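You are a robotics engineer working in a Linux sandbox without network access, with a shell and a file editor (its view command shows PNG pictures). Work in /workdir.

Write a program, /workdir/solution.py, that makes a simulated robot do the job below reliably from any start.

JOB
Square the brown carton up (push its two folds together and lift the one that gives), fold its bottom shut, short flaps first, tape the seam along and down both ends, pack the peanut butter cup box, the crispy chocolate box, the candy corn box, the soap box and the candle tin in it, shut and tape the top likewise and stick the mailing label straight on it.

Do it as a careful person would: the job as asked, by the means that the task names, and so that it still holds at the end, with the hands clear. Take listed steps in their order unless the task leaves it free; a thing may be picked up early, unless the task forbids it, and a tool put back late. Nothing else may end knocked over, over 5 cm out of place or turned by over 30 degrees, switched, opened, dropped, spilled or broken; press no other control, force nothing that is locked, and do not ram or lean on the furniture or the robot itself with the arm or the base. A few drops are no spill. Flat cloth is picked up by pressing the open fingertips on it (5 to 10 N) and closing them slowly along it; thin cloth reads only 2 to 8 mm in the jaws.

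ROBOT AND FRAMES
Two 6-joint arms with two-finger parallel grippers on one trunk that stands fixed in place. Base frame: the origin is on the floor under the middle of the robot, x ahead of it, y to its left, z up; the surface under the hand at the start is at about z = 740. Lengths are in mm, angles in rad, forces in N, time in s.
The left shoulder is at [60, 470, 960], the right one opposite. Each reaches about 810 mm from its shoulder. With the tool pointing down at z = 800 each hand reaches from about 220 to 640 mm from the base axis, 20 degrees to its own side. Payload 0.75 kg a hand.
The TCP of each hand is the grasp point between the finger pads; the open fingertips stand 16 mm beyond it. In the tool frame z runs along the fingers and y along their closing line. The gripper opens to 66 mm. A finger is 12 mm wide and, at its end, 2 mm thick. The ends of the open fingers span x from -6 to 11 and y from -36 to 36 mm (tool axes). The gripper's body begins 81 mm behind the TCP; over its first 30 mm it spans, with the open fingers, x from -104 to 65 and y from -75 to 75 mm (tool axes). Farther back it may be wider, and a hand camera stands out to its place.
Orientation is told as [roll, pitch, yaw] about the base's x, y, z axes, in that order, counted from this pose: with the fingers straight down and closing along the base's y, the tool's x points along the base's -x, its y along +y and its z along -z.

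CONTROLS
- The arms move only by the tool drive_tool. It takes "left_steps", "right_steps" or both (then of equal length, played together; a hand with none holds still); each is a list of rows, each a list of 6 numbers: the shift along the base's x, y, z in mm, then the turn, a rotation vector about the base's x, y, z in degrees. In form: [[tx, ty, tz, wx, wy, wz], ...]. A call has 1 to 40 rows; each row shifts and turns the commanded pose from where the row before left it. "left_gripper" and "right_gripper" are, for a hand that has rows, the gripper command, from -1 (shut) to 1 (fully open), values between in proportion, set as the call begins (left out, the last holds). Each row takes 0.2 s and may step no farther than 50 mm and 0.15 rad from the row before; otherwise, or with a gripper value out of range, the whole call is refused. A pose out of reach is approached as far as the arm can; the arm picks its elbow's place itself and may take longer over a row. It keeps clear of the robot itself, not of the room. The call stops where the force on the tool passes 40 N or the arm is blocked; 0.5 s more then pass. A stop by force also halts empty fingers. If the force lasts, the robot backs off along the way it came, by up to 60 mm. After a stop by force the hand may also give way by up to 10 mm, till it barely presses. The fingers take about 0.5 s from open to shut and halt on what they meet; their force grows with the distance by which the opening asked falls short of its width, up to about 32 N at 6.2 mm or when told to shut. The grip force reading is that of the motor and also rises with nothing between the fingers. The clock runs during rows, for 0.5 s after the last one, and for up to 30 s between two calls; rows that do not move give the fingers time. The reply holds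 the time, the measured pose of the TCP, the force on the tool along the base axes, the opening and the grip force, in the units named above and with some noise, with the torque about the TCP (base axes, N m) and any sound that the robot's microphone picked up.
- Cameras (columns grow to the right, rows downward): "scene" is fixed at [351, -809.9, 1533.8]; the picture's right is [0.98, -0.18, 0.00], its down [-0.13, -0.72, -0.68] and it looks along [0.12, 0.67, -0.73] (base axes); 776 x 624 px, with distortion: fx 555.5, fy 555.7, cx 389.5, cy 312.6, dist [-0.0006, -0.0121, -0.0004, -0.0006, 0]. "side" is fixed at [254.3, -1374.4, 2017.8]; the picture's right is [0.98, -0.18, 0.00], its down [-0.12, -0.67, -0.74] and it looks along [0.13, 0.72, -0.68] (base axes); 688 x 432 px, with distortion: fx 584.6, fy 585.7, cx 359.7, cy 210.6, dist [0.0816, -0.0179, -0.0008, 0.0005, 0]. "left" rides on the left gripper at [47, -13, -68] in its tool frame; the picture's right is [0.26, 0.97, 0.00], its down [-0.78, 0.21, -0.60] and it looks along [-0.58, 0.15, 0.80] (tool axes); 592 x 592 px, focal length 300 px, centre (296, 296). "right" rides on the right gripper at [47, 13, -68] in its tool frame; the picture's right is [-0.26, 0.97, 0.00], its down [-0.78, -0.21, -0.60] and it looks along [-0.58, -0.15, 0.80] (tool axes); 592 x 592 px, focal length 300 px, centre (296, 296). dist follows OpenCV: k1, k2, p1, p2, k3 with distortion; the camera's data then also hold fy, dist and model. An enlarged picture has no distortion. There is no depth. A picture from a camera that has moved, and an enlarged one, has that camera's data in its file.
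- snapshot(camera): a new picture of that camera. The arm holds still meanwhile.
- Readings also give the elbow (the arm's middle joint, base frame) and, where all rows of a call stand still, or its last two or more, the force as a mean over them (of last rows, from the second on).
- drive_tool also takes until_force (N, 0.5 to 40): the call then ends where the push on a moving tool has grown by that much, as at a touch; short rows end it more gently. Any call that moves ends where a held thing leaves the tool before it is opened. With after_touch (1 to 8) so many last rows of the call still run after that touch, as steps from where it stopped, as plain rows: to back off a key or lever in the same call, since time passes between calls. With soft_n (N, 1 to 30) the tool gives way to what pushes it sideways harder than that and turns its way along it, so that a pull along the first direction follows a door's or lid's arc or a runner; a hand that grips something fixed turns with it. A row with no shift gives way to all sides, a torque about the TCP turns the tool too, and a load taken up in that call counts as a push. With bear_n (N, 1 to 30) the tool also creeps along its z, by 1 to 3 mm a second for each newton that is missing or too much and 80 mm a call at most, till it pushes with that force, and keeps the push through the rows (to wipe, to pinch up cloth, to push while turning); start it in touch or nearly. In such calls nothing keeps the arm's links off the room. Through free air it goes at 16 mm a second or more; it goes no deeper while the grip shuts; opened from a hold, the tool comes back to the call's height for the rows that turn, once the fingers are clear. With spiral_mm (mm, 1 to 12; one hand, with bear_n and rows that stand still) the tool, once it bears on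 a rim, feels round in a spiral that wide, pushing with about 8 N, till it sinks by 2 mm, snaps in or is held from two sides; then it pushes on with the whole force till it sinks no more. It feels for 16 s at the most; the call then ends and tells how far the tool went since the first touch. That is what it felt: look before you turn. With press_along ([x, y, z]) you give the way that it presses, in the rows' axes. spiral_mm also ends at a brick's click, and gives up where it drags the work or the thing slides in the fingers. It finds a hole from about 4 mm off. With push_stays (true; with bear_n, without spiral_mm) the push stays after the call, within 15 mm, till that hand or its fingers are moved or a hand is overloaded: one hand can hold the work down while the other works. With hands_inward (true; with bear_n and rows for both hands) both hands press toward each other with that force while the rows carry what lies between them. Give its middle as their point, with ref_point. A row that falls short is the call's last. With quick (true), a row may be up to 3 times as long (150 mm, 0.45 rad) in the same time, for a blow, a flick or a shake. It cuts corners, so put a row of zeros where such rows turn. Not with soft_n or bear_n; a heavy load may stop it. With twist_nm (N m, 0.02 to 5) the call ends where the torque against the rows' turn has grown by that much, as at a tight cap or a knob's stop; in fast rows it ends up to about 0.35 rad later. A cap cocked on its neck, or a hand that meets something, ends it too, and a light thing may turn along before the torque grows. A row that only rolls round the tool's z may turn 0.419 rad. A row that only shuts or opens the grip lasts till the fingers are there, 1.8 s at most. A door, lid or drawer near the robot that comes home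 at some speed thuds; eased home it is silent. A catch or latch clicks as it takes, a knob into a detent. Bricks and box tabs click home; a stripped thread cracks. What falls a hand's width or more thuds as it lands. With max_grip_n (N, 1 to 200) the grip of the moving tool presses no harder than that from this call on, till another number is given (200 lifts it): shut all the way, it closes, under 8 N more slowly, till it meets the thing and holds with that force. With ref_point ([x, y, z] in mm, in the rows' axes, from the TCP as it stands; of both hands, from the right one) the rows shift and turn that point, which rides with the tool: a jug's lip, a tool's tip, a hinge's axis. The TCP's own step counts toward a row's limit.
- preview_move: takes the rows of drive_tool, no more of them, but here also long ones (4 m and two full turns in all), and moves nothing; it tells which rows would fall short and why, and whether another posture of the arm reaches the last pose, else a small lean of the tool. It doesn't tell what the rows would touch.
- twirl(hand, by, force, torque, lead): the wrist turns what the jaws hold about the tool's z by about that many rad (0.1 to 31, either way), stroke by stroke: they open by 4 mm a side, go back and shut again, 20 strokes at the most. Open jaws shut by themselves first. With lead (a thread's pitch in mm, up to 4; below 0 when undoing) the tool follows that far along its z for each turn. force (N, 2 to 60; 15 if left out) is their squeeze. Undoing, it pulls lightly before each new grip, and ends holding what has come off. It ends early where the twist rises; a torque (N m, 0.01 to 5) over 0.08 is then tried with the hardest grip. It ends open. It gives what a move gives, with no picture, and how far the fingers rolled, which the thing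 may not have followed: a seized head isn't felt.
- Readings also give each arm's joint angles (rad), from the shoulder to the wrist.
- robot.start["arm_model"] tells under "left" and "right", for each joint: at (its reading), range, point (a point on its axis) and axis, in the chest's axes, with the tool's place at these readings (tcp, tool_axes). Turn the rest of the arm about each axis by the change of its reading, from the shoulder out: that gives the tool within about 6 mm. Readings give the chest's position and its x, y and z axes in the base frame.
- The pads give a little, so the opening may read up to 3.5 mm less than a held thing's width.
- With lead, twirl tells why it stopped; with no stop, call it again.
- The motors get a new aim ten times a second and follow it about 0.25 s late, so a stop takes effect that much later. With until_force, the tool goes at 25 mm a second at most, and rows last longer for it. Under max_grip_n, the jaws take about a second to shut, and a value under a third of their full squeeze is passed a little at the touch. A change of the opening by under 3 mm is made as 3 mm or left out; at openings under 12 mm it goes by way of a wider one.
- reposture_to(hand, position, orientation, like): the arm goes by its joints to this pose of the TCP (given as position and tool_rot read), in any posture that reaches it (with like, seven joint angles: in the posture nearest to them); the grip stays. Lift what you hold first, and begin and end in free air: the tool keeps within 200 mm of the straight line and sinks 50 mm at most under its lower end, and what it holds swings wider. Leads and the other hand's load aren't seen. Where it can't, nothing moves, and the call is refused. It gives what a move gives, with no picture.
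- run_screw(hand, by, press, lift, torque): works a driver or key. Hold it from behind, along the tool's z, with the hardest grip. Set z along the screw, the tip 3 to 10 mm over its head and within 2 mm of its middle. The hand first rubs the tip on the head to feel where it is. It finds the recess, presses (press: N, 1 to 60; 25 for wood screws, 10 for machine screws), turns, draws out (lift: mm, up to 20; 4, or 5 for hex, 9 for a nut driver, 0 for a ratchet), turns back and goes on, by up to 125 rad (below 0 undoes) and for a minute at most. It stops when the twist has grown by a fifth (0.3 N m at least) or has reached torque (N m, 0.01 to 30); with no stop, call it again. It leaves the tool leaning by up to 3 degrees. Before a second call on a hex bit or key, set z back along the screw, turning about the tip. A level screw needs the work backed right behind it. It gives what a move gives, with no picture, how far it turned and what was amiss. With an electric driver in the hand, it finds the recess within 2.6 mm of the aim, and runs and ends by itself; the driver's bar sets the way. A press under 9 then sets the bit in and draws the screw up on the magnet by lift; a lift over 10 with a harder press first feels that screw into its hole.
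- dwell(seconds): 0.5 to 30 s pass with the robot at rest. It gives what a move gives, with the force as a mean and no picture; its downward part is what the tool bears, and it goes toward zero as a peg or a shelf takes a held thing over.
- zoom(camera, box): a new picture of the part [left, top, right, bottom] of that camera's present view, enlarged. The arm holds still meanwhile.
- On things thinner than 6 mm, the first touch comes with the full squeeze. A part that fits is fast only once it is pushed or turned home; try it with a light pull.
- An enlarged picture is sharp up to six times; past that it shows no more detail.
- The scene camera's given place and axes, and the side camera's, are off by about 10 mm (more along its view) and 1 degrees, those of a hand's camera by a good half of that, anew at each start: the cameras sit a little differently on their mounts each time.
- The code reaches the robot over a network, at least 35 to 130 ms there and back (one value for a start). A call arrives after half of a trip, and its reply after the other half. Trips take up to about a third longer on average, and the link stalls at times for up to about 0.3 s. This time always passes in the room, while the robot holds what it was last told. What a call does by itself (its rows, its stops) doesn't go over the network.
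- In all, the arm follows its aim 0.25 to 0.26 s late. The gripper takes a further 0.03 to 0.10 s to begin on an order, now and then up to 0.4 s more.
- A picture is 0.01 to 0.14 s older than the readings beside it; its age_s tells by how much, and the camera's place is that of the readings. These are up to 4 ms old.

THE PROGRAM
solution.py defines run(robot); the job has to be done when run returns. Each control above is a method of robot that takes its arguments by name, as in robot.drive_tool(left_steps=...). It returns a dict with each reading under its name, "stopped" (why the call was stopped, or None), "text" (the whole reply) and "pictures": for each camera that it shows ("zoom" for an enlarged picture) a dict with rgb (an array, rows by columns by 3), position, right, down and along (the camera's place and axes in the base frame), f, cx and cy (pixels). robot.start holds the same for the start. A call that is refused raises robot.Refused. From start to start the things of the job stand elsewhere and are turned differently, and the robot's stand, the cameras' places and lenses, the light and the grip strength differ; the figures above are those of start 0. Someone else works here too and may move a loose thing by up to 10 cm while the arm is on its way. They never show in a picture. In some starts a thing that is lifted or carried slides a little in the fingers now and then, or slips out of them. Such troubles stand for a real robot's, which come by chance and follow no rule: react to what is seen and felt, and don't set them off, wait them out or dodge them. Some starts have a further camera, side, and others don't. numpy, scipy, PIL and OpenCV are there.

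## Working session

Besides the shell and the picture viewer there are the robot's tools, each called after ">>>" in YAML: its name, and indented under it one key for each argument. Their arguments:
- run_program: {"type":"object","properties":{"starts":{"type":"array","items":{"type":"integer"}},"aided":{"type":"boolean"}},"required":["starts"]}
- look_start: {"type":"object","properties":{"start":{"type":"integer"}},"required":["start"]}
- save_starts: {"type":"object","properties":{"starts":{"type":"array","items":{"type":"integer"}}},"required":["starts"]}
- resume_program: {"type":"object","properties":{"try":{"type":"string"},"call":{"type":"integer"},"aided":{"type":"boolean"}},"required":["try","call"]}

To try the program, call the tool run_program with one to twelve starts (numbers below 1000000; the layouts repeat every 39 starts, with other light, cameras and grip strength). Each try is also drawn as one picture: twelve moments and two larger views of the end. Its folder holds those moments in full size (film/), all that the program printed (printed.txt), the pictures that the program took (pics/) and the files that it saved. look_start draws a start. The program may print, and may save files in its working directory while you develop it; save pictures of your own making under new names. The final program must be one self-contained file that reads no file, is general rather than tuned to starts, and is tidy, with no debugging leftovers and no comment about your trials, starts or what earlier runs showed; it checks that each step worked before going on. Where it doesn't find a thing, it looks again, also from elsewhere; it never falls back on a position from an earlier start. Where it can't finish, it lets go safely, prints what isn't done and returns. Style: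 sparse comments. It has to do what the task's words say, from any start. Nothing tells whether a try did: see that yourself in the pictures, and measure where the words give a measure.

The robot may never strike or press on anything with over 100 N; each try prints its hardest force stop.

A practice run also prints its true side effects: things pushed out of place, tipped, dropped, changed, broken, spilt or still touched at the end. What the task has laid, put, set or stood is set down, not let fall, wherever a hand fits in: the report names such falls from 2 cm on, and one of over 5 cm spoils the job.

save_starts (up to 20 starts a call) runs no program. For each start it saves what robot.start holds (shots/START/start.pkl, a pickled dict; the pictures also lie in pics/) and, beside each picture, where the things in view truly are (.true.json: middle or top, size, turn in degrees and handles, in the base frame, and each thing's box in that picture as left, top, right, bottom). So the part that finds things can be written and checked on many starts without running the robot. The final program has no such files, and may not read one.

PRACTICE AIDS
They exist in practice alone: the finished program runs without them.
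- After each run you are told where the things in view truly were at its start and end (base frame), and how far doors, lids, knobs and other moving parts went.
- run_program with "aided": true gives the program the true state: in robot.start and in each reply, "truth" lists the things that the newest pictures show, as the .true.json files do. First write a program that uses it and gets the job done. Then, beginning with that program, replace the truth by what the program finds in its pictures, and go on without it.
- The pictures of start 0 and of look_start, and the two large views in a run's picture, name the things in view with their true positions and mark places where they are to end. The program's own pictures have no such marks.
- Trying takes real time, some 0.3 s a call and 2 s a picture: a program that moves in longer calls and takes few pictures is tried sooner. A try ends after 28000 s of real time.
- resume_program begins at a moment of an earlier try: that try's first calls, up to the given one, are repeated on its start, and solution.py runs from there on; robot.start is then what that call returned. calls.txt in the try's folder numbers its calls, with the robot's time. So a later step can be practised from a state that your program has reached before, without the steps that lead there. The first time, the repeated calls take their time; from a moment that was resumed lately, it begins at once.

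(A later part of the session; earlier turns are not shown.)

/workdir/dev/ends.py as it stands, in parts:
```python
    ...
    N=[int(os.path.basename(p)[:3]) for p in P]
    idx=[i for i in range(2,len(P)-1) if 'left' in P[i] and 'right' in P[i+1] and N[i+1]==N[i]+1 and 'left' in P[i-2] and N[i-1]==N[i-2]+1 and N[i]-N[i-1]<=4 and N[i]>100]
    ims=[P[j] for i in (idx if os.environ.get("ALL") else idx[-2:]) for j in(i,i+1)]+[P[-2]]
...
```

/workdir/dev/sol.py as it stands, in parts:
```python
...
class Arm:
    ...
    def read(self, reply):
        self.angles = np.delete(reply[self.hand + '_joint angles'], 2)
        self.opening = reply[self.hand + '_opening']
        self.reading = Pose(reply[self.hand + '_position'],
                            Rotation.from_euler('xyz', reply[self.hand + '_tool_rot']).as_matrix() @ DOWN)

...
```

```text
truly, parts that move: brown carton back bottom flap turns from 90 (shut) to 0 (open) degrees: 0 at the start, 0 to 90.5 on the way, 90 at the end; brown carton front bottom flap turns from 90 (shut) to 0 (open) degrees: 0 at the start, 0 to 90.5 on the way, 90 at the end; brown carton left bottom flap turns from 90 (shut) to 0 (open) degrees: 0 at the start, -0.8 to 155.8 on the way, 89.7 at the end; brown carton right bottom flap turns from 90 (shut) to 0 (open) degrees: -0 at the start, -0.5 to 156.2 on the way, 90.9 at the end; brown carton back wall turns from 90 (shut) to 0 (open) degrees: 178 at the start, 45 to 178 on the way, 92.2 at the end; brown carton left wall turns from 90 (shut) to 0 (open) degrees: 2 at the start, 2 to 94.2 on the way, 87.8 at the end; brown carton right wall turns from 90 (shut) to 0 (open) degrees: 2 at the start, 2 to 135 on the way, 87.8 at the end; brown carton left top flap turns from 90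 (shut) to 0 (open) degrees: 0 at the start, -0.7 to 102.5 on the way, 89.9 at the end
The label is 0.3 degrees off straight.
The job is done.

start 214: the program ran to its end; ended at 1115 s after 578 calls; force stops 0; side effects: none; picture: runs/131_start214/film.png
truly, at the start (base frame, mm): brown carton middle [339.0, 111.0, 742.0], turned -97.0 degrees; peanut butter cup box middle [479.0, 332.0, 760.0], turned -173.0 degrees; brown carton inside top [294.0, 117.0, 828.0], turned -97.0 degrees; crispy chocolate box middle [468.0, 424.0, 759.0], turned -171.0 degrees; candy corn box middle [613.0, 348.0, 761.0], turned -176.0 degrees; soap box middle [597.0, 440.0, 761.0], turned -173.0 degrees; candle tin middle [694.0, 413.0, 764.0], turned 97.0 degrees; mailing label middle [454.0, -432.0, 821.0], turned -81.0 degrees; brown carton back wall middle [317.0, -57.0, 752.0], turned to 178.0 degrees (shut 90.0, open 0.0); brown carton back top flap middle [410.0, -69.0, 752.0], turned to 0.0 degrees (shut 90.0, open 0.0); brown carton right top flap middle [402.0, -103.0, 745.0], turned to -0.0 degrees (shut 90.0, open 0.0); brown carton back bottom flap middle [224.0, -45.0, 752.0], turned to 0.0 degrees (shut 90.0, open 0.0); brown carton front top flap middle [432.0, 99.0, 742.0], turned to 0.0 degrees (shut 90.0, open 0.0); brown carton left wall middle [343.0, 146.0, 749.0], turned to 2.0 degrees (shut 90.0, open 0.0); brown carton left top flap middle [432.0, 135.0, 749.0], turned to 0.0 degrees (shut 90.0, open 0.0); brown carton front bottom flap middle [245.0, 123.0, 742.0], turned to 0.0 degrees (shut 90.0, open 0.0)
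truly, at the end (base frame, mm): brown carton middle [427.0, 62.0, 792.0], turned -30.0 degrees; peanut butter cup box middle [343.0, -39.0, 760.0], turned 152.0 degrees; crispy chocolate box middle [370.0, 36.0, 760.0], turned 151.0 degrees; candy corn box middle [371.0, 39.0, 788.0], turned 152.0 degrees; soap box middle [314.0, -14.0, 792.0], turned 151.0 degrees; candle tin middle [377.0, -46.0, 791.0], turned 50.0 degrees; mailing label middle [370.0, -52.0, 845.0], turned 59.0 degrees; brown carton back top flap middle [368.0, -54.0, 843.0], turned to 90.1 degrees (shut 90.0, open 0.0); brown carton left top flap middle [319.0, 26.0, 839.0], turned to 89.9 degrees (shut 90.0, open 0.0); brown carton front top flap middle [406.0, 24.0, 843.0], turned to 90.1 degrees (shut 90.0, open 0.0); brown carton back wall middle [346.0, -92.0, 792.0], turned to 92.2 degrees (shut 90.0, open 0.0); brown carton right top flap middle [454.0, -56.0, 838.0], turned to 91.6 degrees (shut 90.0, open 0.0); brown carton left wall middle [281.0, 46.0, 792.0], turned to 87.8 degrees (shut 90.0, open 0.0); black tape gun middle [429.0, -294.0, 775.0], turned 9.0 degrees; brown carton right wall middle [492.0, -76.0, 792.0], turned to 87.8 degrees (shut 90.0, open 0.0); brown carton left bottom flap middle [319.0, 26.0, 745.0], turned to 89.7 degrees (shut 90.0, open 0.0)
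truly, parts that move: brown carton back wall turns from 90 (shut) to 0 (open) degrees: 178 at the start, 45 to 178 on the way, 92.2 at the end; brown carton back top flap turns from 90 (shut) to 0 (open) degrees: 0 at the start, -1.8 to 90.3 on the way, 90.1 at the end; brown carton right top flap turns from 90 (shut) to 0 (open) degrees: -0 at the start, -0.3 to 151.4 on the way, 91.6 at the end; brown carton back bottom flap turns from 90 (shut) to 0 (open) degrees: 0 at the start, 0 to 90.5 on the way, 90 at the end; brown carton front top flap turns from 90 (shut) to 0 (open) degrees: 0 at the start, 0 to 90.3 on the way, 90.1 at the end; brown carton left wall turns from 90 (shut) to 0 (open) degrees: 2 at the start, 2 to 135 on the way, 87.8 at the end; brown carton left top flap turns from 90 (shut) to 0 (open) degrees: 0 at the start, 0 to 103 on the way, 89.9 at the end; brown carton front bottom flap turns from 90 (shut) to 0 (open) degrees: 0 at the start, 0 to 90.5 on the way, 90 at the end
The label is 0.7 degrees off straight.
The job is done.

start 215: the program ran to its end; ended at 1106 s after 558 calls; force stops 0; side effects: none; picture: runs/131_start215/film.png
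truly, at the start (base frame, mm): brown carton middle [473.0, 14.0, 742.0], turned -93.0 degrees; peanut butter cup box middle [462.0, 267.0, 760.0], turned -91.0 degrees; brown carton inside top [429.0, 17.0, 828.0], turned -93.0 degrees; crispy chocolate box middle [369.0, 269.0, 759.0], turned -89.0 degrees; candy corn box middle [464.0, 402.0, 761.0], turned -94.0 degrees; soap box middle [371.0, 399.0, 761.0], turned -91.0 degrees; candle tin middle [411.0, 491.0, 764.0], turned 179.0 degrees; mailing label middle [452.0, -552.0, 821.0], turned -95.0 degrees; brown carton back bottom flap middle [370.0, -150.0, 752.0], turned to 0.0 degrees (shut 90.0, open 0.0); brown carton front bottom flap middle [380.0, 19.0, 742.0], turned to 0.0 degrees (shut 90.0, open 0.0); brown carton left bottom flap middle [385.0, 54.0, 749.0], turned to 0.0 degrees (shut 90.0, open 0.0); brown carton back wall middle [464.0, -156.0, 752.0], turned to 178.0 degrees (shut 90.0, open 0.0); brown carton left wall middle [475.0, 49.0, 749.0], turned to 2.0 degrees (shut 90.0, open 0.0); brown carton right wall middle [462.0, -191.0, 745.0], turned to 2.0 degrees (shut 90.0, open 0.0); brown carton back top flap middle [557.0, -161.0, 752.0], turned to 0.0 degrees (shut 90.0, open 0.0); brown carton front top flap middle [567.0, 9.0, 742.0], turned to 0.0 degrees (shut 90.0, open 0.0)
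truly, at the end (base frame, mm): brown carton middle [439.0, 63.0, 792.0], turned -31.0 degrees; peanut butter cup box middle [346.0, -25.0, 761.0], turned -29.0 degrees; brown carton inside top [394.0, -12.0, 748.0], turned -31.0 degrees; crispy chocolate box middle [385.0, 37.0, 760.0], turned -31.0 degrees; candy corn box middle [379.0, 42.0, 788.0], turned -30.0 degrees; soap box middle [320.0, -10.0, 790.0], turned -30.0 degrees; candle tin middle [382.0, -40.0, 793.0], turned 145.0 degrees; mailing label middle [379.0, -48.0, 845.0], turned 60.0 degrees; brown carton left top flap middle [330.0, 28.0, 839.0], turned to 89.9 degrees (shut 90.0, open 0.0); brown carton back top flap middle [378.0, -52.0, 843.0], turned to 90.2 degrees (shut 90.0, open 0.0); brown carton front top flap middle [417.0, 26.0, 843.0], turned to 90.1 degrees (shut 90.0, open 0.0); brown carton back wall middle [356.0, -90.0, 792.0], turned to 92.2 degrees (shut 90.0, open 0.0); brown carton right top flap middle [464.0, -55.0, 837.0], turned to 93.1 degrees (shut 90.0, open 0.0); brown carton left wall middle [292.0, 49.0, 792.0], turned to 87.8 degrees (shut 90.0, open 0.0); brown carton right wall middle [502.0, -75.0, 792.0], turned to 87.8 degrees (shut 90.0, open 0.0); brown carton left bottom flap middle [330.0, 28.0, 745.0], turned to 89.7 degrees (shut 90.0, open 0.0)
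truly, parts that move: brown carton back bottom flap turns from 90 (shut) to 0 (open) degrees: 0 at the start, 0 to 90.4 on the way, 90 at the end; brown carton front bottom flap turns from 90 (shut) to 0 (open) degrees: 0 at the start, 0 to 90.4 on the way, 90 at the end; brown carton left bottom flap turns from 90 (shut) to 0 (open) degrees: 0 at the start, -0.3 to 154.3 on the way, 89.7 at the end; brown carton back wall turns from 90 (shut) to 0 (open) degrees: 178 at the start, 45 to 178 on the way, 92.2 at the end; brown carton left wall turns from 90 (shut) to 0 (open) degrees: 2 at the start, 2 to 135 on the way, 87.8 at the end; brown carton right wall turns from 90 (shut) to 0 (open) degrees: 2 at the start, 2 to 135 on the way, 87.8 at the end; brown carton back top flap turns from 90 (shut) to 0 (open) degrees: 0 at the start, 0 to 90.3 on the way, 90.2 at the end; brown carton front top flap turns from 90 (shut) to 0 (open) degrees: 0 at the start, 0 to 90.3 on the way, 90.1 at the end
The label is 0.0 degrees off straight.
The job is done.

start 216: the program ran to its end; ended at 1099 s after 556 calls; force stops 0; side effects: none; picture: runs/131_start216/film.png
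truly, at the start (base frame, mm): brown carton middle [352.0, 141.0, 742.0], turned -66.0 degrees; peanut butter cup box middle [461.0, 383.0, 760.0], turned -165.0 degrees; brown carton inside top [311.0, 124.0, 828.0], turned -66.0 degrees; crispy chocolate box middle [436.0, 473.0, 759.0], turned -163.0 degrees; candy corn box middle [591.0, 419.0, 761.0], turned -168.0 degrees; soap box middle [562.0, 507.0, 761.0], turned -165.0 degrees; candle tin middle [662.0, 495.0, 764.0], turned 105.0 degrees; mailing label middle [407.0, -433.0, 821.0], turned -98.0 degrees; brown carton back bottom flap middle [334.0, -52.0, 752.0], turned to 0.0 degrees (shut 90.0, open 0.0); brown carton front bottom flap middle [266.0, 104.0, 742.0], turned to 0.0 degrees (shut 90.0, open 0.0); brown carton left bottom flap middle [256.0, 138.0, 749.0], turned to 0.0 degrees (shut 90.0, open 0.0); brown carton right bottom flap middle [352.0, -82.0, 745.0], turned to -0.0 degrees (shut 90.0, open 0.0); brown carton back wall middle [420.0, -14.0, 752.0], turned to 178.0 degrees (shut 90.0, open 0.0); brown carton left wall middle [338.0, 174.0, 749.0], turned to 2.0 degrees (shut 90.0, open 0.0); brown carton back top flap middle [506.0, 24.0, 752.0], turned to 0.0 degrees (shut 90.0, open 0.0); brown carton front top flap middle [438.0, 179.0, 742.0], turned to 0.0 degrees (shut 90.0, open 0.0)
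truly, at the end (base frame, mm): brown carton middle [423.0, 62.0, 792.0], turned -30.0 degrees; peanut butter cup box middle [340.0, -38.0, 760.0], turned 152.0 degrees; brown carton inside top [379.0, -13.0, 748.0], turned -30.0 degrees; crispy chocolate box middle [364.0, 36.0, 760.0], turned 151.0 degrees; candy corn box middle [363.0, 39.0, 788.0], turned 151.0 degrees; soap box middle [307.0, -12.0, 792.0], turned 150.0 degrees; candle tin middle [370.0, -45.0, 791.0], turned 74.0 degrees; mailing label middle [369.0, -53.0, 845.0], turned 61.0 degrees; brown carton back top flap middle [363.0, -54.0, 843.0], turned to 90.2 degrees (shut 90.0, open 0.0); brown carton left top flap middle [315.0, 26.0, 839.0], turned to 89.9 degrees (shut 90.0, open 0.0); brown carton front top flap middle [401.0, 25.0, 843.0], turned to 90.2 degrees (shut 90.0, open 0.0); brown carton back wall middle [341.0, -91.0, 792.0], turned to 92.2 degrees (shut 90.0, open 0.0); brown carton right top flap middle [449.0, -55.0, 837.0], turned to 93.5 degrees (shut 90.0, open 0.0); brown carton left wall middle [276.0, 46.0, 792.0], turned to 87.8 degrees (shut 90.0, open 0.0); black tape gun middle [425.0, -292.0, 775.0], turned -9.0 degrees; brown carton right wall middle [487.0, -75.0, 792.0], turned to 87.8 degrees (shut 90.0, open 0.0)
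truly, parts that move: brown carton back bottom flap turns from 90 (shut) to 0 (open) degrees: 0 at the start, 0 to 90.4 on the way, 90 at the end; brown carton front bottom flap turns from 90 (shut) to 0 (open) degrees: 0 at the start, 0 to 90.4 on the way, 90 at the end; brown carton left bottom flap turns from 90 (shut) to 0 (open) degrees: 0 at the start, 0 to 154.6 on the way, 89.7 at the end; brown carton right bottom flap turns from 90 (shut) to 0 (open) degrees: -0 at the start, -0.8 to 153.8 on the way, 89.7 at the end; brown carton back wall turns from 90 (shut) to 0 (open) degrees: 178 at the start, 45 to 178 on the way, 92.2 at the end; brown carton left wall turns from 90 (shut) to 0 (open) degrees: 2 at the start, 2 to 135 on the way, 87.8 at the end; brown carton back top flap turns from 90 (shut) to 0 (open) degrees: 0 at the start, 0 to 90.4 on the way, 90.2 at the end; brown carton front top flap turns from 90 (shut) to 0 (open) degrees: 0 at the start, 0 to 90.3 on the way, 90.2 at the end
The label is 0.6 degrees off straight.
The job is done.

start 217: the program ran to its end; ended at 1250 s after 645 calls; force stops 0; side effects: none; picture: runs/131_start217/film.png
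truly, at the start (base frame, mm): brown carton middle [436.0, 106.0, 742.0], turned -120.0 degrees; peanut butter cup box middle [509.0, 563.0, 760.0], turned 17.0 degrees; brown carton inside top [398.0, 128.0, 828.0], turned -120.0 degrees; crispy chocolate box middle [536.0, 473.0, 759.0], turned 19.0 degrees; candy corn box middle [380.0, 524.0, 761.0], turned 14.0 degrees; soap box middle [411.0, 436.0, 761.0], turned 17.0 degrees; candle tin middle [311.0, 446.0, 764.0], turned -73.0 degrees; mailing label middle [433.0, -428.0, 821.0], turned -89.0 degrees; brown carton back bottom flap middle [270.0, 6.0, 752.0], turned to 0.0 degrees (shut 90.0, open 0.0); brown carton right bottom flap middle [256.0, -26.0, 745.0], turned to -0.0 degrees (shut 90.0, open 0.0); brown carton back wall middle [351.0, -41.0, 752.0], turned to 178.0 degrees (shut 90.0, open 0.0); brown carton right wall middle [333.0, -72.0, 745.0], turned to 2.0 degrees (shut 90.0, open 0.0); brown carton front bottom flap middle [355.0, 153.0, 742.0], turned to 0.0 degrees (shut 90.0, open 0.0); brown carton left bottom flap middle [376.0, 181.0, 749.0], turned to 0.0 degrees (shut 90.0, open 0.0); brown carton left wall middle [454.0, 136.0, 749.0], turned to 2.0 degrees (shut 90.0, open 0.0); brown carton back top flap middle [432.0, -88.0, 752.0], turned to 0.0 degrees (shut 90.0, open 0.0)
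truly, at the end (base frame, mm): brown carton middle [419.0, 59.0, 792.0], turned -29.0 degrees; peanut butter cup box middle [338.0, -34.0, 761.0], turned -27.0 degrees; brown carton inside top [377.0, -17.0, 748.0], turned -29.0 degrees; crispy chocolate box middle [369.0, 33.0, 760.0], turned -29.0 degrees; candy corn box middle [361.0, 36.0, 788.0], turned -28.0 degrees; soap box middle [310.0, -19.0, 792.0], turned -29.0 degrees; candle tin middle [371.0, -49.0, 791.0], turned -97.0 degrees; mailing label middle [368.0, -58.0, 845.0], turned 60.0 degrees; brown carton back top flap middle [361.0, -58.0, 843.0], turned to 90.1 degrees (shut 90.0, open 0.0); brown carton left top flap middle [312.0, 21.0, 839.0], turned to 89.9 degrees (shut 90.0, open 0.0); brown carton front top flap middle [398.0, 21.0, 843.0], turned to 90.2 degrees (shut 90.0, open 0.0); brown carton back wall middle [340.0, -96.0, 792.0], turned to 92.2 degrees (shut 90.0, open 0.0); brown carton right top flap middle [448.0, -59.0, 836.0], turned to 94.0 degrees (shut 90.0, open 0.0); brown carton left wall middle [273.0, 41.0, 792.0], turned to 87.8 degrees (shut 90.0, open 0.0); black tape gun middle [429.0, -288.0, 775.0], turned 0.0 degrees; brown carton right wall middle [486.0, -78.0, 792.0], turned to 87.8 degrees (shut 90.0, open 0.0)
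truly, parts that move: brown carton back bottom flap turns from 90 (shut) to 0 (open) degrees: 0 at the start, 0 to 90.5 on the way, 90 at the end; brown carton right bottom flap turns from 90 (shut) to 0 (open) degrees: -0 at the start, -0.4 to 156.4 on the way, 90.6 at the end; brown carton back wall turns from 90 (shut) to 0 (open) degrees: 178 at the start, 45 to 178 on the way, 92.2 at the end; brown carton right wall turns from 90 (shut) to 0 (open) degrees: 2 at the start, 2 to 135 on the way, 87.8 at the end; brown carton front bottom flap turns from 90 (shut) to 0 (open) degrees: 0 at the start, 0 to 90.4 on the way, 90 at the end; brown carton left bottom flap turns from 90 (shut) to 0 (open) degrees: 0 at the start, -1.4 to 154.7 on the way, 89.7 at the end; brown carton left wall turns from 90 (shut) to 0 (open) degrees: 2 at the start, 2 to 135 on the way, 87.8 at the end; brown carton back top flap turns from 90 (shut) to 0 (open) degrees: 0 at the start, 0 to 90.3 on the way, 90.1 at the end
Trying to tape the top: the tape does not cover the seam and both ends
The label is 0.7 degrees off straight.
The job is done.

start 218: the program ran to its end; ended at 1146 s after 582 calls; force stops 0; side effects: none; picture: runs/131_start218/film.png
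truly, at the start (base frame, mm): brown carton middle [465.0, 46.0, 742.0], turned -92.0 degrees; peanut butter cup box middle [537.0, 328.0, 760.0], turned -92.0 degrees; brown carton inside top [420.0, 47.0, 829.0], turned -92.0 degrees; crispy chocolate box middle [444.0, 331.0, 759.0], turned -90.0 degrees; candy corn box middle [542.0, 463.0, 761.0], turned -95.0 degrees; soap box middle [449.0, 461.0, 761.0], turned -92.0 degrees; candle tin middle [490.0, 552.0, 764.0], turned 178.0 degrees; mailing label middle [465.0, -461.0, 821.0], turned -88.0 degrees; brown carton front bottom flap middle [371.0, 49.0, 742.0], turned to 0.0 degrees (shut 90.0, open 0.0); brown carton left bottom flap middle [376.0, 84.0, 749.0], turned to 0.0 degrees (shut 90.0, open 0.0); brown carton back bottom flap middle [365.0, -121.0, 752.0], turned to 0.0 degrees (shut 90.0, open 0.0); brown carton left wall middle [466.0, 81.0, 749.0], turned to 2.0 degrees (shut 90.0, open 0.0); brown carton back wall middle [459.0, -124.0, 752.0], turned to 178.0 degrees (shut 90.0, open 0.0); brown carton right bottom flap middle [368.0, -156.0, 745.0], turned to -0.0 degrees (shut 90.0, open 0.0); treat board middle [496.0, 424.0, 743.0], turned 178.0 degrees; brown carton front top flap middle [559.0, 43.0, 742.0], turned to 0.0 degrees (shut 90.0, open 0.0)
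truly, at the end (base frame, mm): brown carton middle [440.0, 58.0, 792.0], turned -31.0 degrees; peanut butter cup box middle [354.0, -35.0, 761.0], turned -28.0 degrees; brown carton inside top [396.0, -16.0, 748.0], turned -31.0 degrees; crispy chocolate box middle [381.0, 35.0, 760.0], turned -29.0 degrees; candy corn box middle [379.0, 38.0, 788.0], turned -30.0 degrees; soap box middle [327.0, -12.0, 792.0], turned -31.0 degrees; candle tin middle [389.0, -50.0, 791.0], turned 138.0 degrees; mailing label middle [383.0, -54.0, 845.0], turned 59.0 degrees; brown carton back top flap middle [379.0, -57.0, 843.0], turned to 90.2 degrees (shut 90.0, open 0.0); brown carton left top flap middle [332.0, 24.0, 839.0], turned to 89.9 degrees (shut 90.0, open 0.0); brown carton front top flap middle [418.0, 21.0, 843.0], turned to 90.2 degrees (shut 90.0, open 0.0); brown carton back wall middle [357.0, -94.0, 792.0], turned to 92.2 degrees (shut 90.0, open 0.0); brown carton right top flap middle [465.0, -60.0, 838.0], turned to 92.1 degrees (shut 90.0, open 0.0); brown carton left wall middle [294.0, 44.0, 792.0], turned to 87.8 degrees (shut 90.0, open 0.0); brown carton right wall middle [503.0, -80.0, 792.0], turned to 87.8 degrees (shut 90.0, open 0.0); brown carton left bottom flap middle [332.0, 24.0, 745.0], turned to 89.7 degrees (shut 90.0, open 0.0)
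truly, parts that move: brown carton front bottom flap turns from 90 (shut) to 0 (open) degrees: 0 at the start, 0 to 90.4 on the way, 90 at the end; brown carton left bottom flap turns from 90 (shut) to 0 (open) degrees: 0 at the start, -0.5 to 154 on the way, 89.7 at the end; brown carton back bottom flap turns from 90 (shut) to 0 (open) degrees: 0 at the start, 0 to 90.4 on the way, 90 at the end; brown carton left wall turns from 90 (shut) to 0 (open) degrees: 2 at the start, 2 to 135 on the way, 87.8 at the end; brown carton back wall turns from 90 (shut) to 0 (open) degrees: 178 at the start, 45 to 178 on the way, 92.2 at the end; brown carton right bottom flap turns from 90 (shut) to 0 (open) degrees: -0 at the start, -0.4 to 156.1 on the way, 90.9 at the end; brown carton front top flap turns from 90 (shut) to 0 (open) degrees: 0 at the start, 0 to 90.3 on the way, 90.2 at the end; brown carton left top flap turns from 90 (shut) to 0 (open) degrees: 0 at the start, -0.7 to 102.6 on the way, 89.9 at the end
The label is 0.3 degrees off straight.
The job is done.

start 219: the program ran to its end; ended at 1078 s after 531 calls; force stops 0; side effects: none; picture: runs/131_start219/film.png
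truly, at the start (base frame, mm): brown carton middle [439.0, 75.0, 742.0], turned -90.0 degrees; peanut butter cup box middle [592.0, 317.0, 760.0], turned -72.0 degrees; brown carton inside top [394.0, 75.0, 828.0], turned -90.0 degrees; crispy chocolate box middle [504.0, 288.0, 759.0], turned -70.0 degrees; candy corn box middle [550.0, 445.0, 761.0], turned -75.0 degrees; soap box middle [463.0, 412.0, 761.0], turned -72.0 degrees; candle tin middle [471.0, 512.0, 764.0], turned -162.0 degrees; mailing label middle [464.0, -469.0, 821.0], turned -90.0 degrees; brown carton back bottom flap middle [345.0, -95.0, 752.0], turned to 0.0 degrees (shut 90.0, open 0.0); brown carton right bottom flap middle [349.0, -130.0, 745.0], turned to -0.0 degrees (shut 90.0, open 0.0); brown carton back wall middle [439.0, -95.0, 752.0], turned to 178.0 degrees (shut 90.0, open 0.0); brown carton right wall middle [439.0, -130.0, 745.0], turned to 2.0 degrees (shut 90.0, open 0.0); brown carton front bottom flap middle [345.0, 75.0, 742.0], turned to 0.0 degrees (shut 90.0, open 0.0); brown carton left bottom flap middle [349.0, 110.0, 749.0], turned to 0.0 degrees (shut 90.0, open 0.0); brown carton back top flap middle [533.0, -95.0, 752.0], turned to 0.0 degrees (shut 90.0, open 0.0); brown carton left wall middle [439.0, 110.0, 749.0], turned to 2.0 degrees (shut 90.0, open 0.0)
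truly, at the end (base frame, mm): brown carton middle [439.0, 57.0, 792.0], turned -31.0 degrees; peanut butter cup box middle [353.0, -34.0, 761.0], turned -31.0 degrees; brown carton inside top [394.0, -17.0, 748.0], turned -31.0 degrees; crispy chocolate box middle [380.0, 38.0, 760.0], turned -32.0 degrees; candy corn box middle [377.0, 39.0, 788.0], turned -29.0 degrees; soap box middle [327.0, -12.0, 792.0], turned -30.0 degrees; candle tin middle [390.0, -48.0, 790.0], turned 161.0 degrees; mailing label middle [377.0, -54.0, 845.0], turned 58.0 degrees; brown carton left top flap middle [330.0, 24.0, 839.0], turned to 89.9 degrees (shut 90.0, open 0.0); brown carton back top flap middle [377.0, -57.0, 843.0], turned to 90.2 degrees (shut 90.0, open 0.0); brown carton front top flap middle [417.0, 21.0, 843.0], turned to 90.2 degrees (shut 90.0, open 0.0); brown carton back wall middle [355.0, -94.0, 792.0], turned to 92.2 degrees (shut 90.0, open 0.0); brown carton right top flap middle [463.0, -61.0, 836.0], turned to 94.3 degrees (shut 90.0, open 0.0); brown carton left wall middle [293.0, 45.0, 792.0], turned to 87.8 degrees (shut 90.0, open 0.0); brown carton right wall middle [501.0, -82.0, 792.0], turned to 87.8 degrees (shut 90.0, open 0.0); brown carton left bottom flap middle [330.0, 24.0, 745.0], turned to 89.7 degrees (shut 90.0, open 0.0)
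truly, parts that move: brown carton back bottom flap turns from 90 (shut) to 0 (open) degrees: 0 at the start, 0 to 90.5 on the way, 90 at the end; brown carton right bottom flap turns from 90 (shut) to 0 (open) degrees: -0 at the start, -1.3 to 156.8 on the way, 91 at the end; brown carton back wall turns from 90 (shut) to 0 (open) degrees: 178 at the start, 45 to 178 on the way, 92.2 at the end; brown carton right wall turns from 90 (shut) to 0 (open) degrees: 2 at the start, 2 to 135 on the way, 87.8 at the end; brown carton front bottom flap turns from 90 (shut) to 0 (open) degrees: 0 at the start, 0 to 90.5 on the way, 90 at the end; brown carton left bottom flap turns from 90 (shut) to 0 (open) degrees: 0 at the start, -0.6 to 156.6 on the way, 89.7 at the end; brown carton back top flap turns from 90 (shut) to 0 (open) degrees: 0 at the start, 0 to 90.4 on the way, 90.2 at the end; brown carton left wall turns from 90 (shut) to 0 (open) degrees: 2 at the start, 2 to 135 on the way, 87.8 at the end
The label is 0.3 degrees off straight.
The job is done.
```

```bash
cd /workdir && cat > dev/_e.py <<'EOF'
s=open('/workdir/dev/ends.py').read()
s=s.replace("and N[i]>100]","and N[i]>100 and J[i]['along'][2]>-0.75 and abs(J[i]['along'][1])+abs(J[i+1]['along'][1])>float(os.environ.get('SIDE',0))]")
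open('/workdir/dev/ends.py','w').write(s)
EOF
cat runs/130_start243/pics/247_left.json | head -c 600; echo; cat runs/130_start243/pics/248_right.json | head -c 400; echo;  cat runs/130_start243/pics/277_left.json | head -c 400; echo; cat runs/130_start243/pics/278_right.json | head -c 400;
```

```text
{"position": [160.4, 168.3, 1061.0], "right": [0.5675, 0.8198, -0.076], "down": [0.2418, -0.0777, 0.9672], "along": [0.7871, -0.5673, -0.2424], "f": 299.6, "cx": 296.0, "cy": 296.0, "age_s": 0.03}
{"position": [533.8, -278.5, 1058.6], "right": [-0.9822, 0.0762, 0.1715], "down": [0.1872, 0.3311, 0.9248], "along": [0.0137, 0.9405, -0.3395], "f": 299.6, "cx": 296.0, "cy": 296.0, "age_s": 0.026}
{"position": [235.5, 186.6, 1174.5], "right": [0.4224, 0.9058, -0.0332], "down": [0.416, -0.1611, 0.895], "along": [0.8053, -0.3919, -0.4448], "f": 299.6, "cx": 296.0, "cy": 296.0, "age_s": 0.037}
{"position": [241.8, -156.6, 1172.6], "right": [-0.4082, 0.9121, 0.0375], "down": [0.4326, 0.1571, 0.8878], "along": [0.8039, 0.3786, -0.4587], "f": 299.6, "cx": 296.0, "cy": 296.0, "age_s": 0.033}
```

```bash
cd /workdir && sed -i "s/and N\[i\]>100\]/and N[i]>100 and J[i+1]['along'][1]>0.7]/" dev/ends.py && python3 dev/ends.py 131 $(seq 208 219) | tr '\n' ';'
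```

```text
208 2;209 2;210 2;211 2;212 2;213 2;214 2;215 2;216 2;217 3;218 2;219 2;
```

View /workdir/v/a.png

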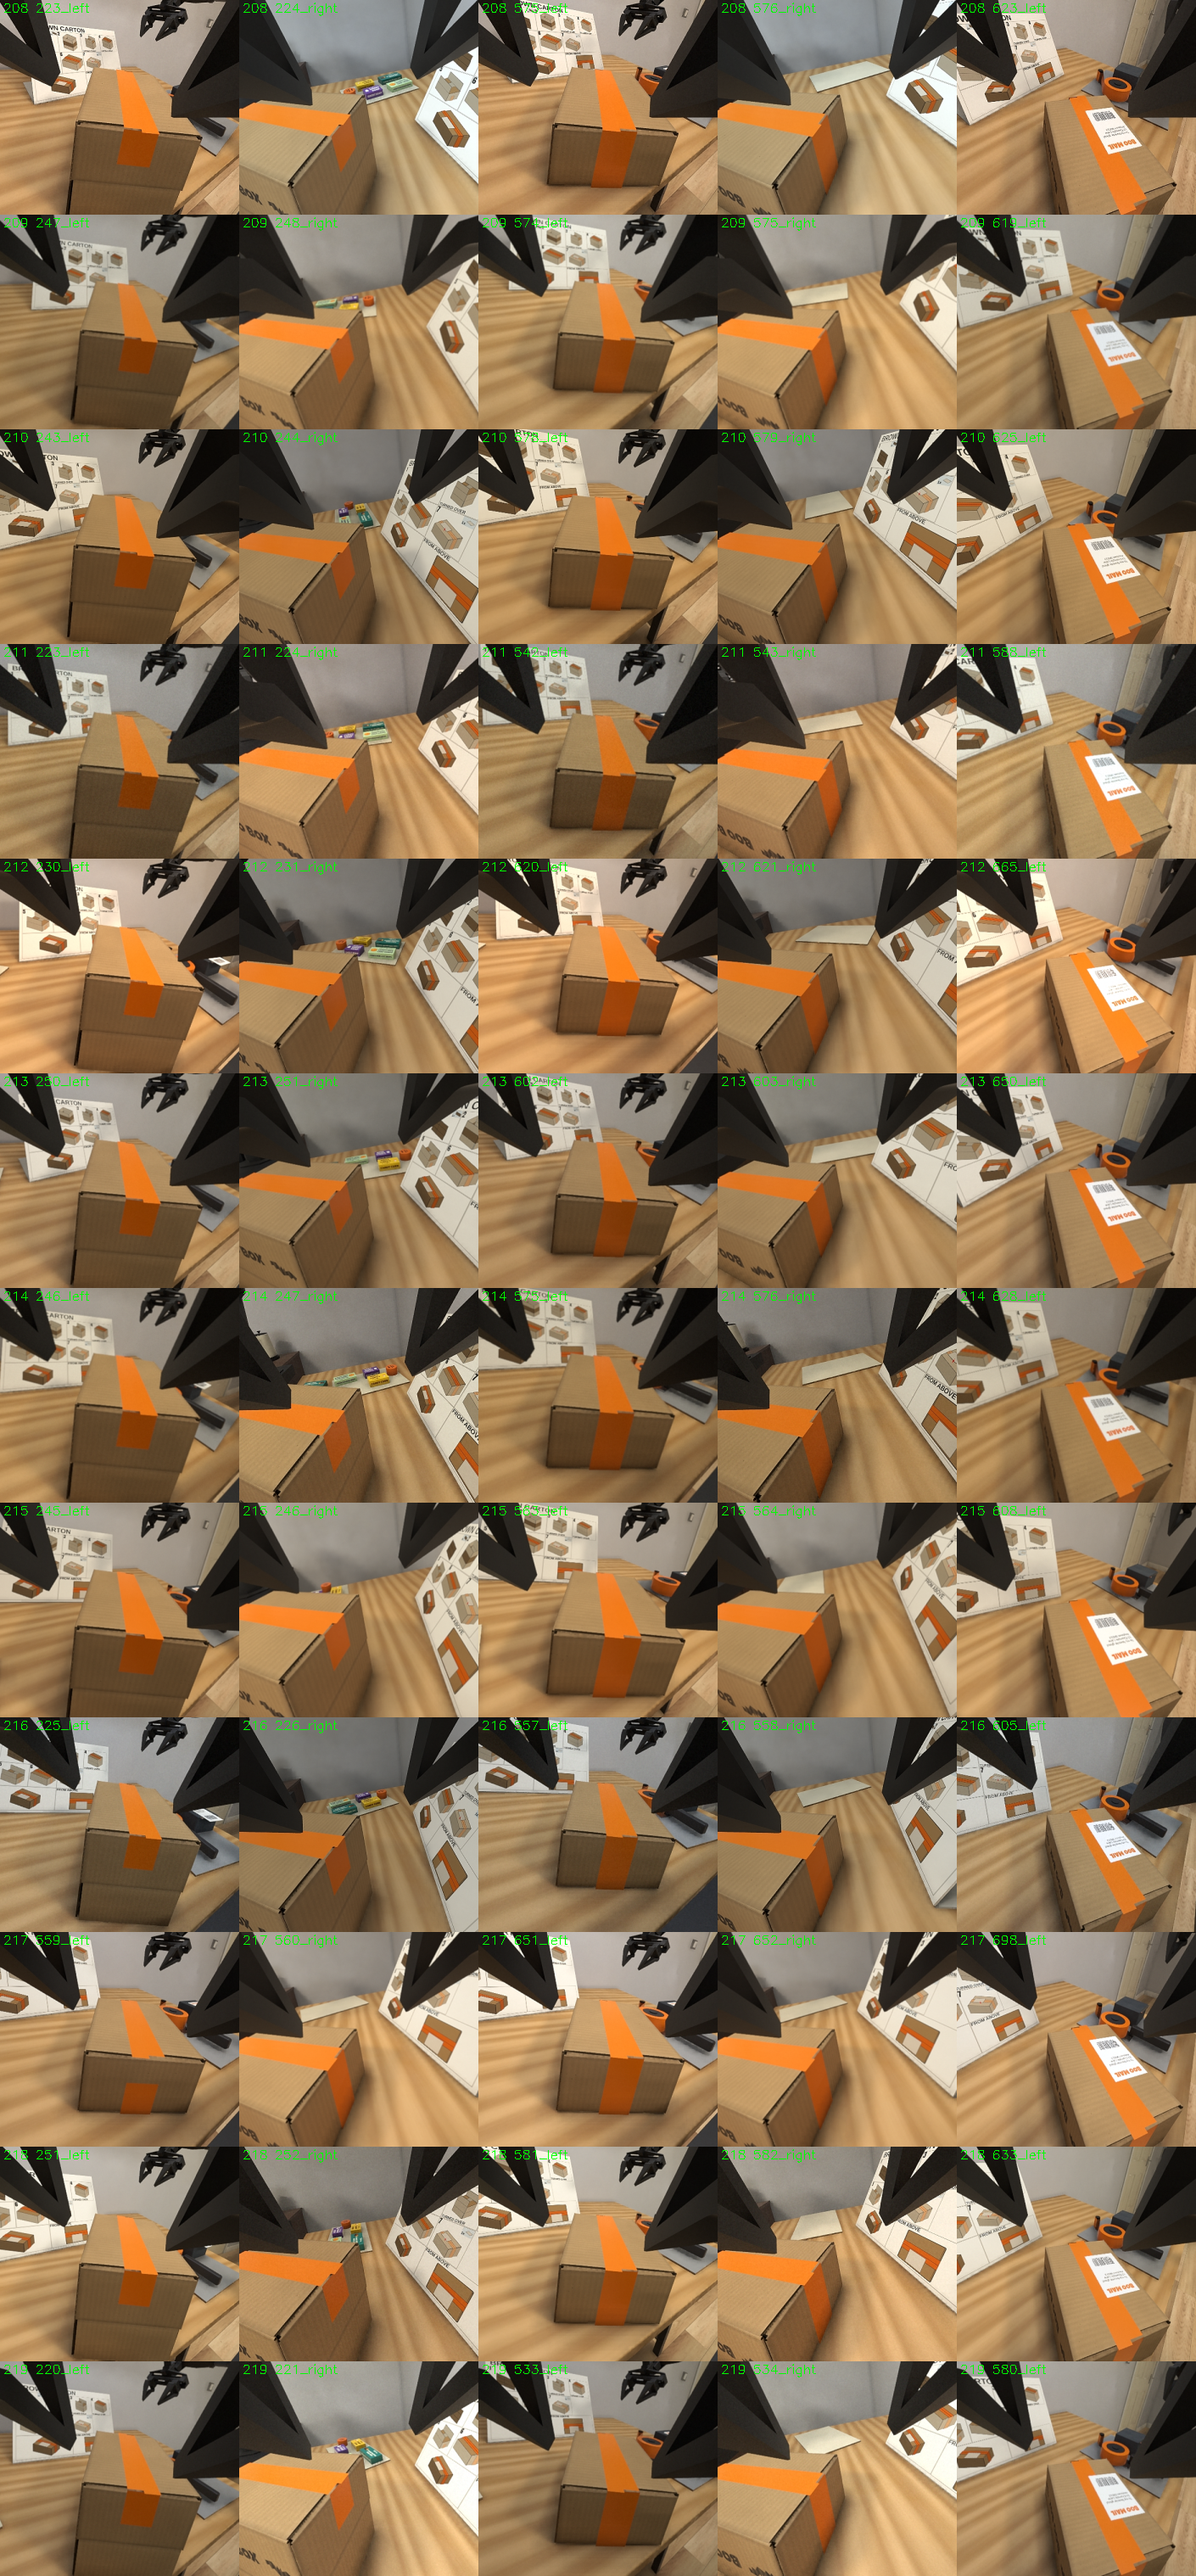

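>>> run_program:
  starts: [220,221,222,223,224,225,226,227,228,229,230,231]

```text
start 220: the program ran to its end; ended at 1101 s after 540 calls; force stops 0; side effects: none; picture: runs/132_start220/film.png
truly, at the start (base frame, mm): brown carton middle [391.0, 37.0, 742.0], turned -76.0 degrees; peanut butter cup box middle [445.0, 409.0, 760.0], turned 145.0 degrees; brown carton inside top [347.0, 27.0, 829.0], turned -76.0 degrees; crispy chocolate box middle [499.0, 485.0, 759.0], turned 147.0 degrees; candy corn box middle [556.0, 331.0, 761.0], turned 142.0 degrees; soap box middle [605.0, 410.0, 761.0], turned 145.0 degrees; candle tin middle [659.0, 326.0, 764.0], turned 55.0 degrees; mailing label middle [445.0, -474.0, 821.0], turned -93.0 degrees; brown carton front bottom flap middle [299.0, 15.0, 742.0], turned to 0.0 degrees (shut 90.0, open 0.0); brown carton left bottom flap middle [295.0, 51.0, 749.0], turned to 0.0 degrees (shut 90.0, open 0.0); brown carton left wall middle [382.0, 72.0, 749.0], turned to 2.0 degrees (shut 90.0, open 0.0); brown carton back wall middle [430.0, -128.0, 752.0], turned to 178.0 degrees (shut 90.0, open 0.0); brown carton back bottom flap middle [339.0, -150.0, 752.0], turned to -0.1 degrees (shut 90.0, open 0.0); brown carton left top flap middle [470.0, 93.0, 749.0], turned to 0.0 degrees (shut 90.0, open 0.0); brown carton front top flap middle [482.0, 59.0, 742.0], turned to 0.1 degrees (shut 90.0, open 0.0); brown carton back top flap middle [522.0, -106.0, 752.0], turned to 0.0 degrees (shut 90.0, open 0.0)
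truly, at the end (base frame, mm): brown carton middle [434.0, 60.0, 792.0], turned -30.0 degrees; peanut butter cup box middle [350.0, -44.0, 760.0], turned 152.0 degrees; brown carton inside top [391.0, -15.0, 748.0], turned -30.0 degrees; crispy chocolate box middle [373.0, 34.0, 760.0], turned 150.0 degrees; candy corn box middle [376.0, 38.0, 788.0], turned 152.0 degrees; soap box middle [323.0, -14.0, 791.0], turned 151.0 degrees; candle tin middle [384.0, -49.0, 791.0], turned 14.0 degrees; mailing label middle [377.0, -52.0, 845.0], turned 60.0 degrees; brown carton back top flap middle [374.0, -56.0, 843.0], turned to 90.1 degrees (shut 90.0, open 0.0); brown carton left top flap middle [326.0, 24.0, 839.0], turned to 89.9 degrees (shut 90.0, open 0.0); brown carton front top flap middle [412.0, 23.0, 843.0], turned to 90.1 degrees (shut 90.0, open 0.0); brown carton back wall middle [353.0, -93.0, 792.0], turned to 92.2 degrees (shut 90.0, open 0.0); brown carton right top flap middle [461.0, -57.0, 836.0], turned to 94.1 degrees (shut 90.0, open 0.0); brown carton left wall middle [288.0, 44.0, 792.0], turned to 87.8 degrees (shut 90.0, open 0.0); brown carton right wall middle [499.0, -77.0, 792.0], turned to 87.8 degrees (shut 90.0, open 0.0); brown carton left bottom flap middle [326.0, 24.0, 745.0], turned to 89.7 degrees (shut 90.0, open 0.0)
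truly, parts that move: brown carton front bottom flap turns from 90 (shut) to 0 (open) degrees: 0 at the start, 0 to 90.4 on the way, 90 at the end; brown carton left bottom flap turns from 90 (shut) to 0 (open) degrees: 0 at the start, -0.2 to 154.8 on the way, 89.7 at the end; brown carton left wall turns from 90 (shut) to 0 (open) degrees: 2 at the start, 2 to 135 on the way, 87.8 at the end; brown carton back wall turns from 90 (shut) to 0 (open) degrees: 178 at the start, 45 to 178 on the way, 92.2 at the end; brown carton back bottom flap turns from 90 (shut) to 0 (open) degrees: -0.1 at the start, -0.5 to 90.5 on the way, 90 at the end; brown carton left top flap turns from 90 (shut) to 0 (open) degrees: 0 at the start, -0.6 to 101.8 on the way, 89.9 at the end; brown carton front top flap turns from 90 (shut) to 0 (open) degrees: 0.1 at the start, -0.1 to 90.3 on the way, 90.1 at the end; brown carton back top flap turns from 90 (shut) to 0 (open) degrees: 0 at the start, -1.1 to 90.3 on the way, 90.1 at the end
The label is 0.3 degrees off straight.
The job is done.

start 221: the program ran to its end; ended at 1091 s after 544 calls; force stops 0; side effects: none; picture: runs/132_start221/film.png
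truly, at the start (base frame, mm): brown carton middle [435.0, 164.0, 742.0], turned -85.0 degrees; peanut butter cup box middle [408.0, 413.0, 760.0], turned -156.0 degrees; brown carton inside top [391.0, 161.0, 828.0], turned -85.0 degrees; crispy chocolate box middle [371.0, 498.0, 759.0], turned -154.0 degrees; candy corn box middle [532.0, 468.0, 761.0], turned -159.0 degrees; soap box middle [489.0, 551.0, 761.0], turned -156.0 degrees; candle tin middle [590.0, 554.0, 764.0], turned 114.0 degrees; mailing label middle [407.0, -358.0, 821.0], turned -94.0 degrees; brown carton back bottom flap middle [357.0, -13.0, 752.0], turned to 0.0 degrees (shut 90.0, open 0.0); brown carton front bottom flap middle [342.0, 156.0, 742.0], turned to 0.0 degrees (shut 90.0, open 0.0); brown carton back wall middle [450.0, -5.0, 752.0], turned to 178.0 degrees (shut 90.0, open 0.0); brown carton left bottom flap middle [343.0, 192.0, 749.0], turned to 0.0 degrees (shut 90.0, open 0.0); brown carton left wall middle [432.0, 199.0, 749.0], turned to 2.0 degrees (shut 90.0, open 0.0); brown carton back top flap middle [544.0, 3.0, 752.0], turned to 0.0 degrees (shut 90.0, open 0.0); black tape gun middle [412.0, -216.0, 775.0], turned -4.0 degrees; brown carton front top flap middle [529.0, 173.0, 742.0], turned to 0.0 degrees (shut 90.0, open 0.0)
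truly, at the end (base frame, mm): brown carton middle [374.0, 101.0, 792.0], turned -23.0 degrees; peanut butter cup box middle [300.0, -1.0, 761.0], turned 159.0 degrees; brown carton inside top [339.0, 21.0, 748.0], turned -23.0 degrees; crispy chocolate box middle [328.0, 67.0, 760.0], turned 156.0 degrees; candy corn box middle [323.0, 69.0, 788.0], turned 158.0 degrees; soap box middle [270.0, 12.0, 792.0], turned 156.0 degrees; candle tin middle [336.0, -12.0, 791.0], turned 82.0 degrees; mailing label middle [329.0, -19.0, 845.0], turned 67.0 degrees; brown carton back top flap middle [328.0, -21.0, 843.0], turned to 90.2 degrees (shut 90.0, open 0.0); brown carton front top flap middle [356.0, 61.0, 843.0], turned to 90.2 degrees (shut 90.0, open 0.0); brown carton left top flap middle [270.0, 53.0, 839.0], turned to 89.9 degrees (shut 90.0, open 0.0); brown carton back wall middle [311.0, -61.0, 792.0], turned to 92.2 degrees (shut 90.0, open 0.0); brown carton right top flap middle [414.0, -13.0, 837.0], turned to 92.6 degrees (shut 90.0, open 0.0); brown carton left wall middle [230.0, 68.0, 792.0], turned to 87.8 degrees (shut 90.0, open 0.0); black tape gun middle [415.0, -219.0, 775.0], turned -5.0 degrees; brown carton right wall middle [454.0, -28.0, 792.0], turned to 87.8 degrees (shut 90.0, open 0.0)
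truly, parts that move: brown carton back bottom flap turns from 90 (shut) to 0 (open) degrees: 0 at the start, 0 to 90.5 on the way, 90 at the end; brown carton front bottom flap turns from 90 (shut) to 0 (open) degrees: 0 at the start, 0 to 90.5 on the way, 90 at the end; brown carton back wall turns from 90 (shut) to 0 (open) degrees: 178 at the start, 45 to 178 on the way, 92.2 at the end; brown carton left bottom flap turns from 90 (shut) to 0 (open) degrees: 0 at the start, -0.1 to 155 on the way, 89.7 at the end; brown carton left wall turns from 90 (shut) to 0 (open) degrees: 2 at the start, 2 to 135 on the way, 87.8 at the end; brown carton back top flap turns from 90 (shut) to 0 (open) degrees: 0 at the start, -1.2 to 90.3 on the way, 90.2 at the end; brown carton front top flap turns from 90 (shut) to 0 (open) degrees: 0 at the start, 0 to 90.3 on the way, 90.2 at the end; brown carton left top flap turns from 90 (shut) to 0 (open) degrees: 0 at the start, -0.1 to 102.5 on the way, 89.9 at the end
The label is 0.0 degrees off straight.
The job is done.

start 222: the program ran to its end; ended at 1220 s after 649 calls; force stops 0; side effects: none; picture: runs/132_start222/film.png
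truly, at the start (base frame, mm): brown carton middle [467.0, 90.0, 742.0], turned -116.0 degrees; peanut butter cup box middle [474.0, 353.0, 760.0], turned -172.0 degrees; brown carton inside top [427.0, 110.0, 828.0], turned -116.0 degrees; crispy chocolate box middle [462.0, 445.0, 759.0], turned -170.0 degrees; candy corn box middle [608.0, 371.0, 761.0], turned -175.0 degrees; soap box middle [590.0, 463.0, 761.0], turned -172.0 degrees; candle tin middle [688.0, 438.0, 764.0], turned 98.0 degrees; mailing label middle [479.0, -468.0, 821.0], turned -82.0 degrees; brown carton back wall middle [392.0, -62.0, 752.0], turned to 178.0 degrees (shut 90.0, open 0.0); brown carton back bottom flap middle [308.0, -21.0, 752.0], turned to 0.0 degrees (shut 90.0, open 0.0); brown carton right wall middle [377.0, -94.0, 745.0], turned to 2.0 degrees (shut 90.0, open 0.0); brown carton right bottom flap middle [296.0, -54.0, 745.0], turned to -0.0 degrees (shut 90.0, open 0.0); brown carton back top flap middle [477.0, -103.0, 752.0], turned to 0.0 degrees (shut 90.0, open 0.0); brown carton right top flap middle [458.0, -133.0, 745.0], turned to -0.0 degrees (shut 90.0, open 0.0); brown carton front bottom flap middle [382.0, 132.0, 742.0], turned to 0.0 degrees (shut 90.0, open 0.0); brown carton left wall middle [482.0, 122.0, 749.0], turned to 2.0 degrees (shut 90.0, open 0.0)
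truly, at the end (base frame, mm): brown carton middle [438.0, 58.0, 792.0], turned -30.0 degrees; peanut butter cup box middle [354.0, -36.0, 761.0], turned 152.0 degrees; brown carton inside top [394.0, -17.0, 748.0], turned -30.0 degrees; crispy chocolate box middle [381.0, 36.0, 760.0], turned 150.0 degrees; candy corn box middle [380.0, 39.0, 788.0], turned 152.0 degrees; soap box middle [325.0, -13.0, 792.0], turned 150.0 degrees; candle tin middle [388.0, -47.0, 791.0], turned 53.0 degrees; mailing label middle [379.0, -54.0, 845.0], turned 59.0 degrees; brown carton left top flap middle [330.0, 22.0, 839.0], turned to 89.9 degrees (shut 90.0, open 0.0); brown carton back top flap middle [378.0, -58.0, 843.0], turned to 90.2 degrees (shut 90.0, open 0.0); brown carton front top flap middle [416.0, 21.0, 843.0], turned to 90.2 degrees (shut 90.0, open 0.0); brown carton back wall middle [356.0, -95.0, 792.0], turned to 92.2 degrees (shut 90.0, open 0.0); brown carton right top flap middle [464.0, -59.0, 839.0], turned to 90.1 degrees (shut 90.0, open 0.0); brown carton left wall middle [291.0, 43.0, 792.0], turned to 87.8 degrees (shut 90.0, open 0.0); brown carton right wall middle [502.0, -79.0, 792.0], turned to 87.8 degrees (shut 90.0, open 0.0); brown carton left bottom flap middle [330.0, 22.0, 745.0], turned to 89.7 degrees (shut 90.0, open 0.0)
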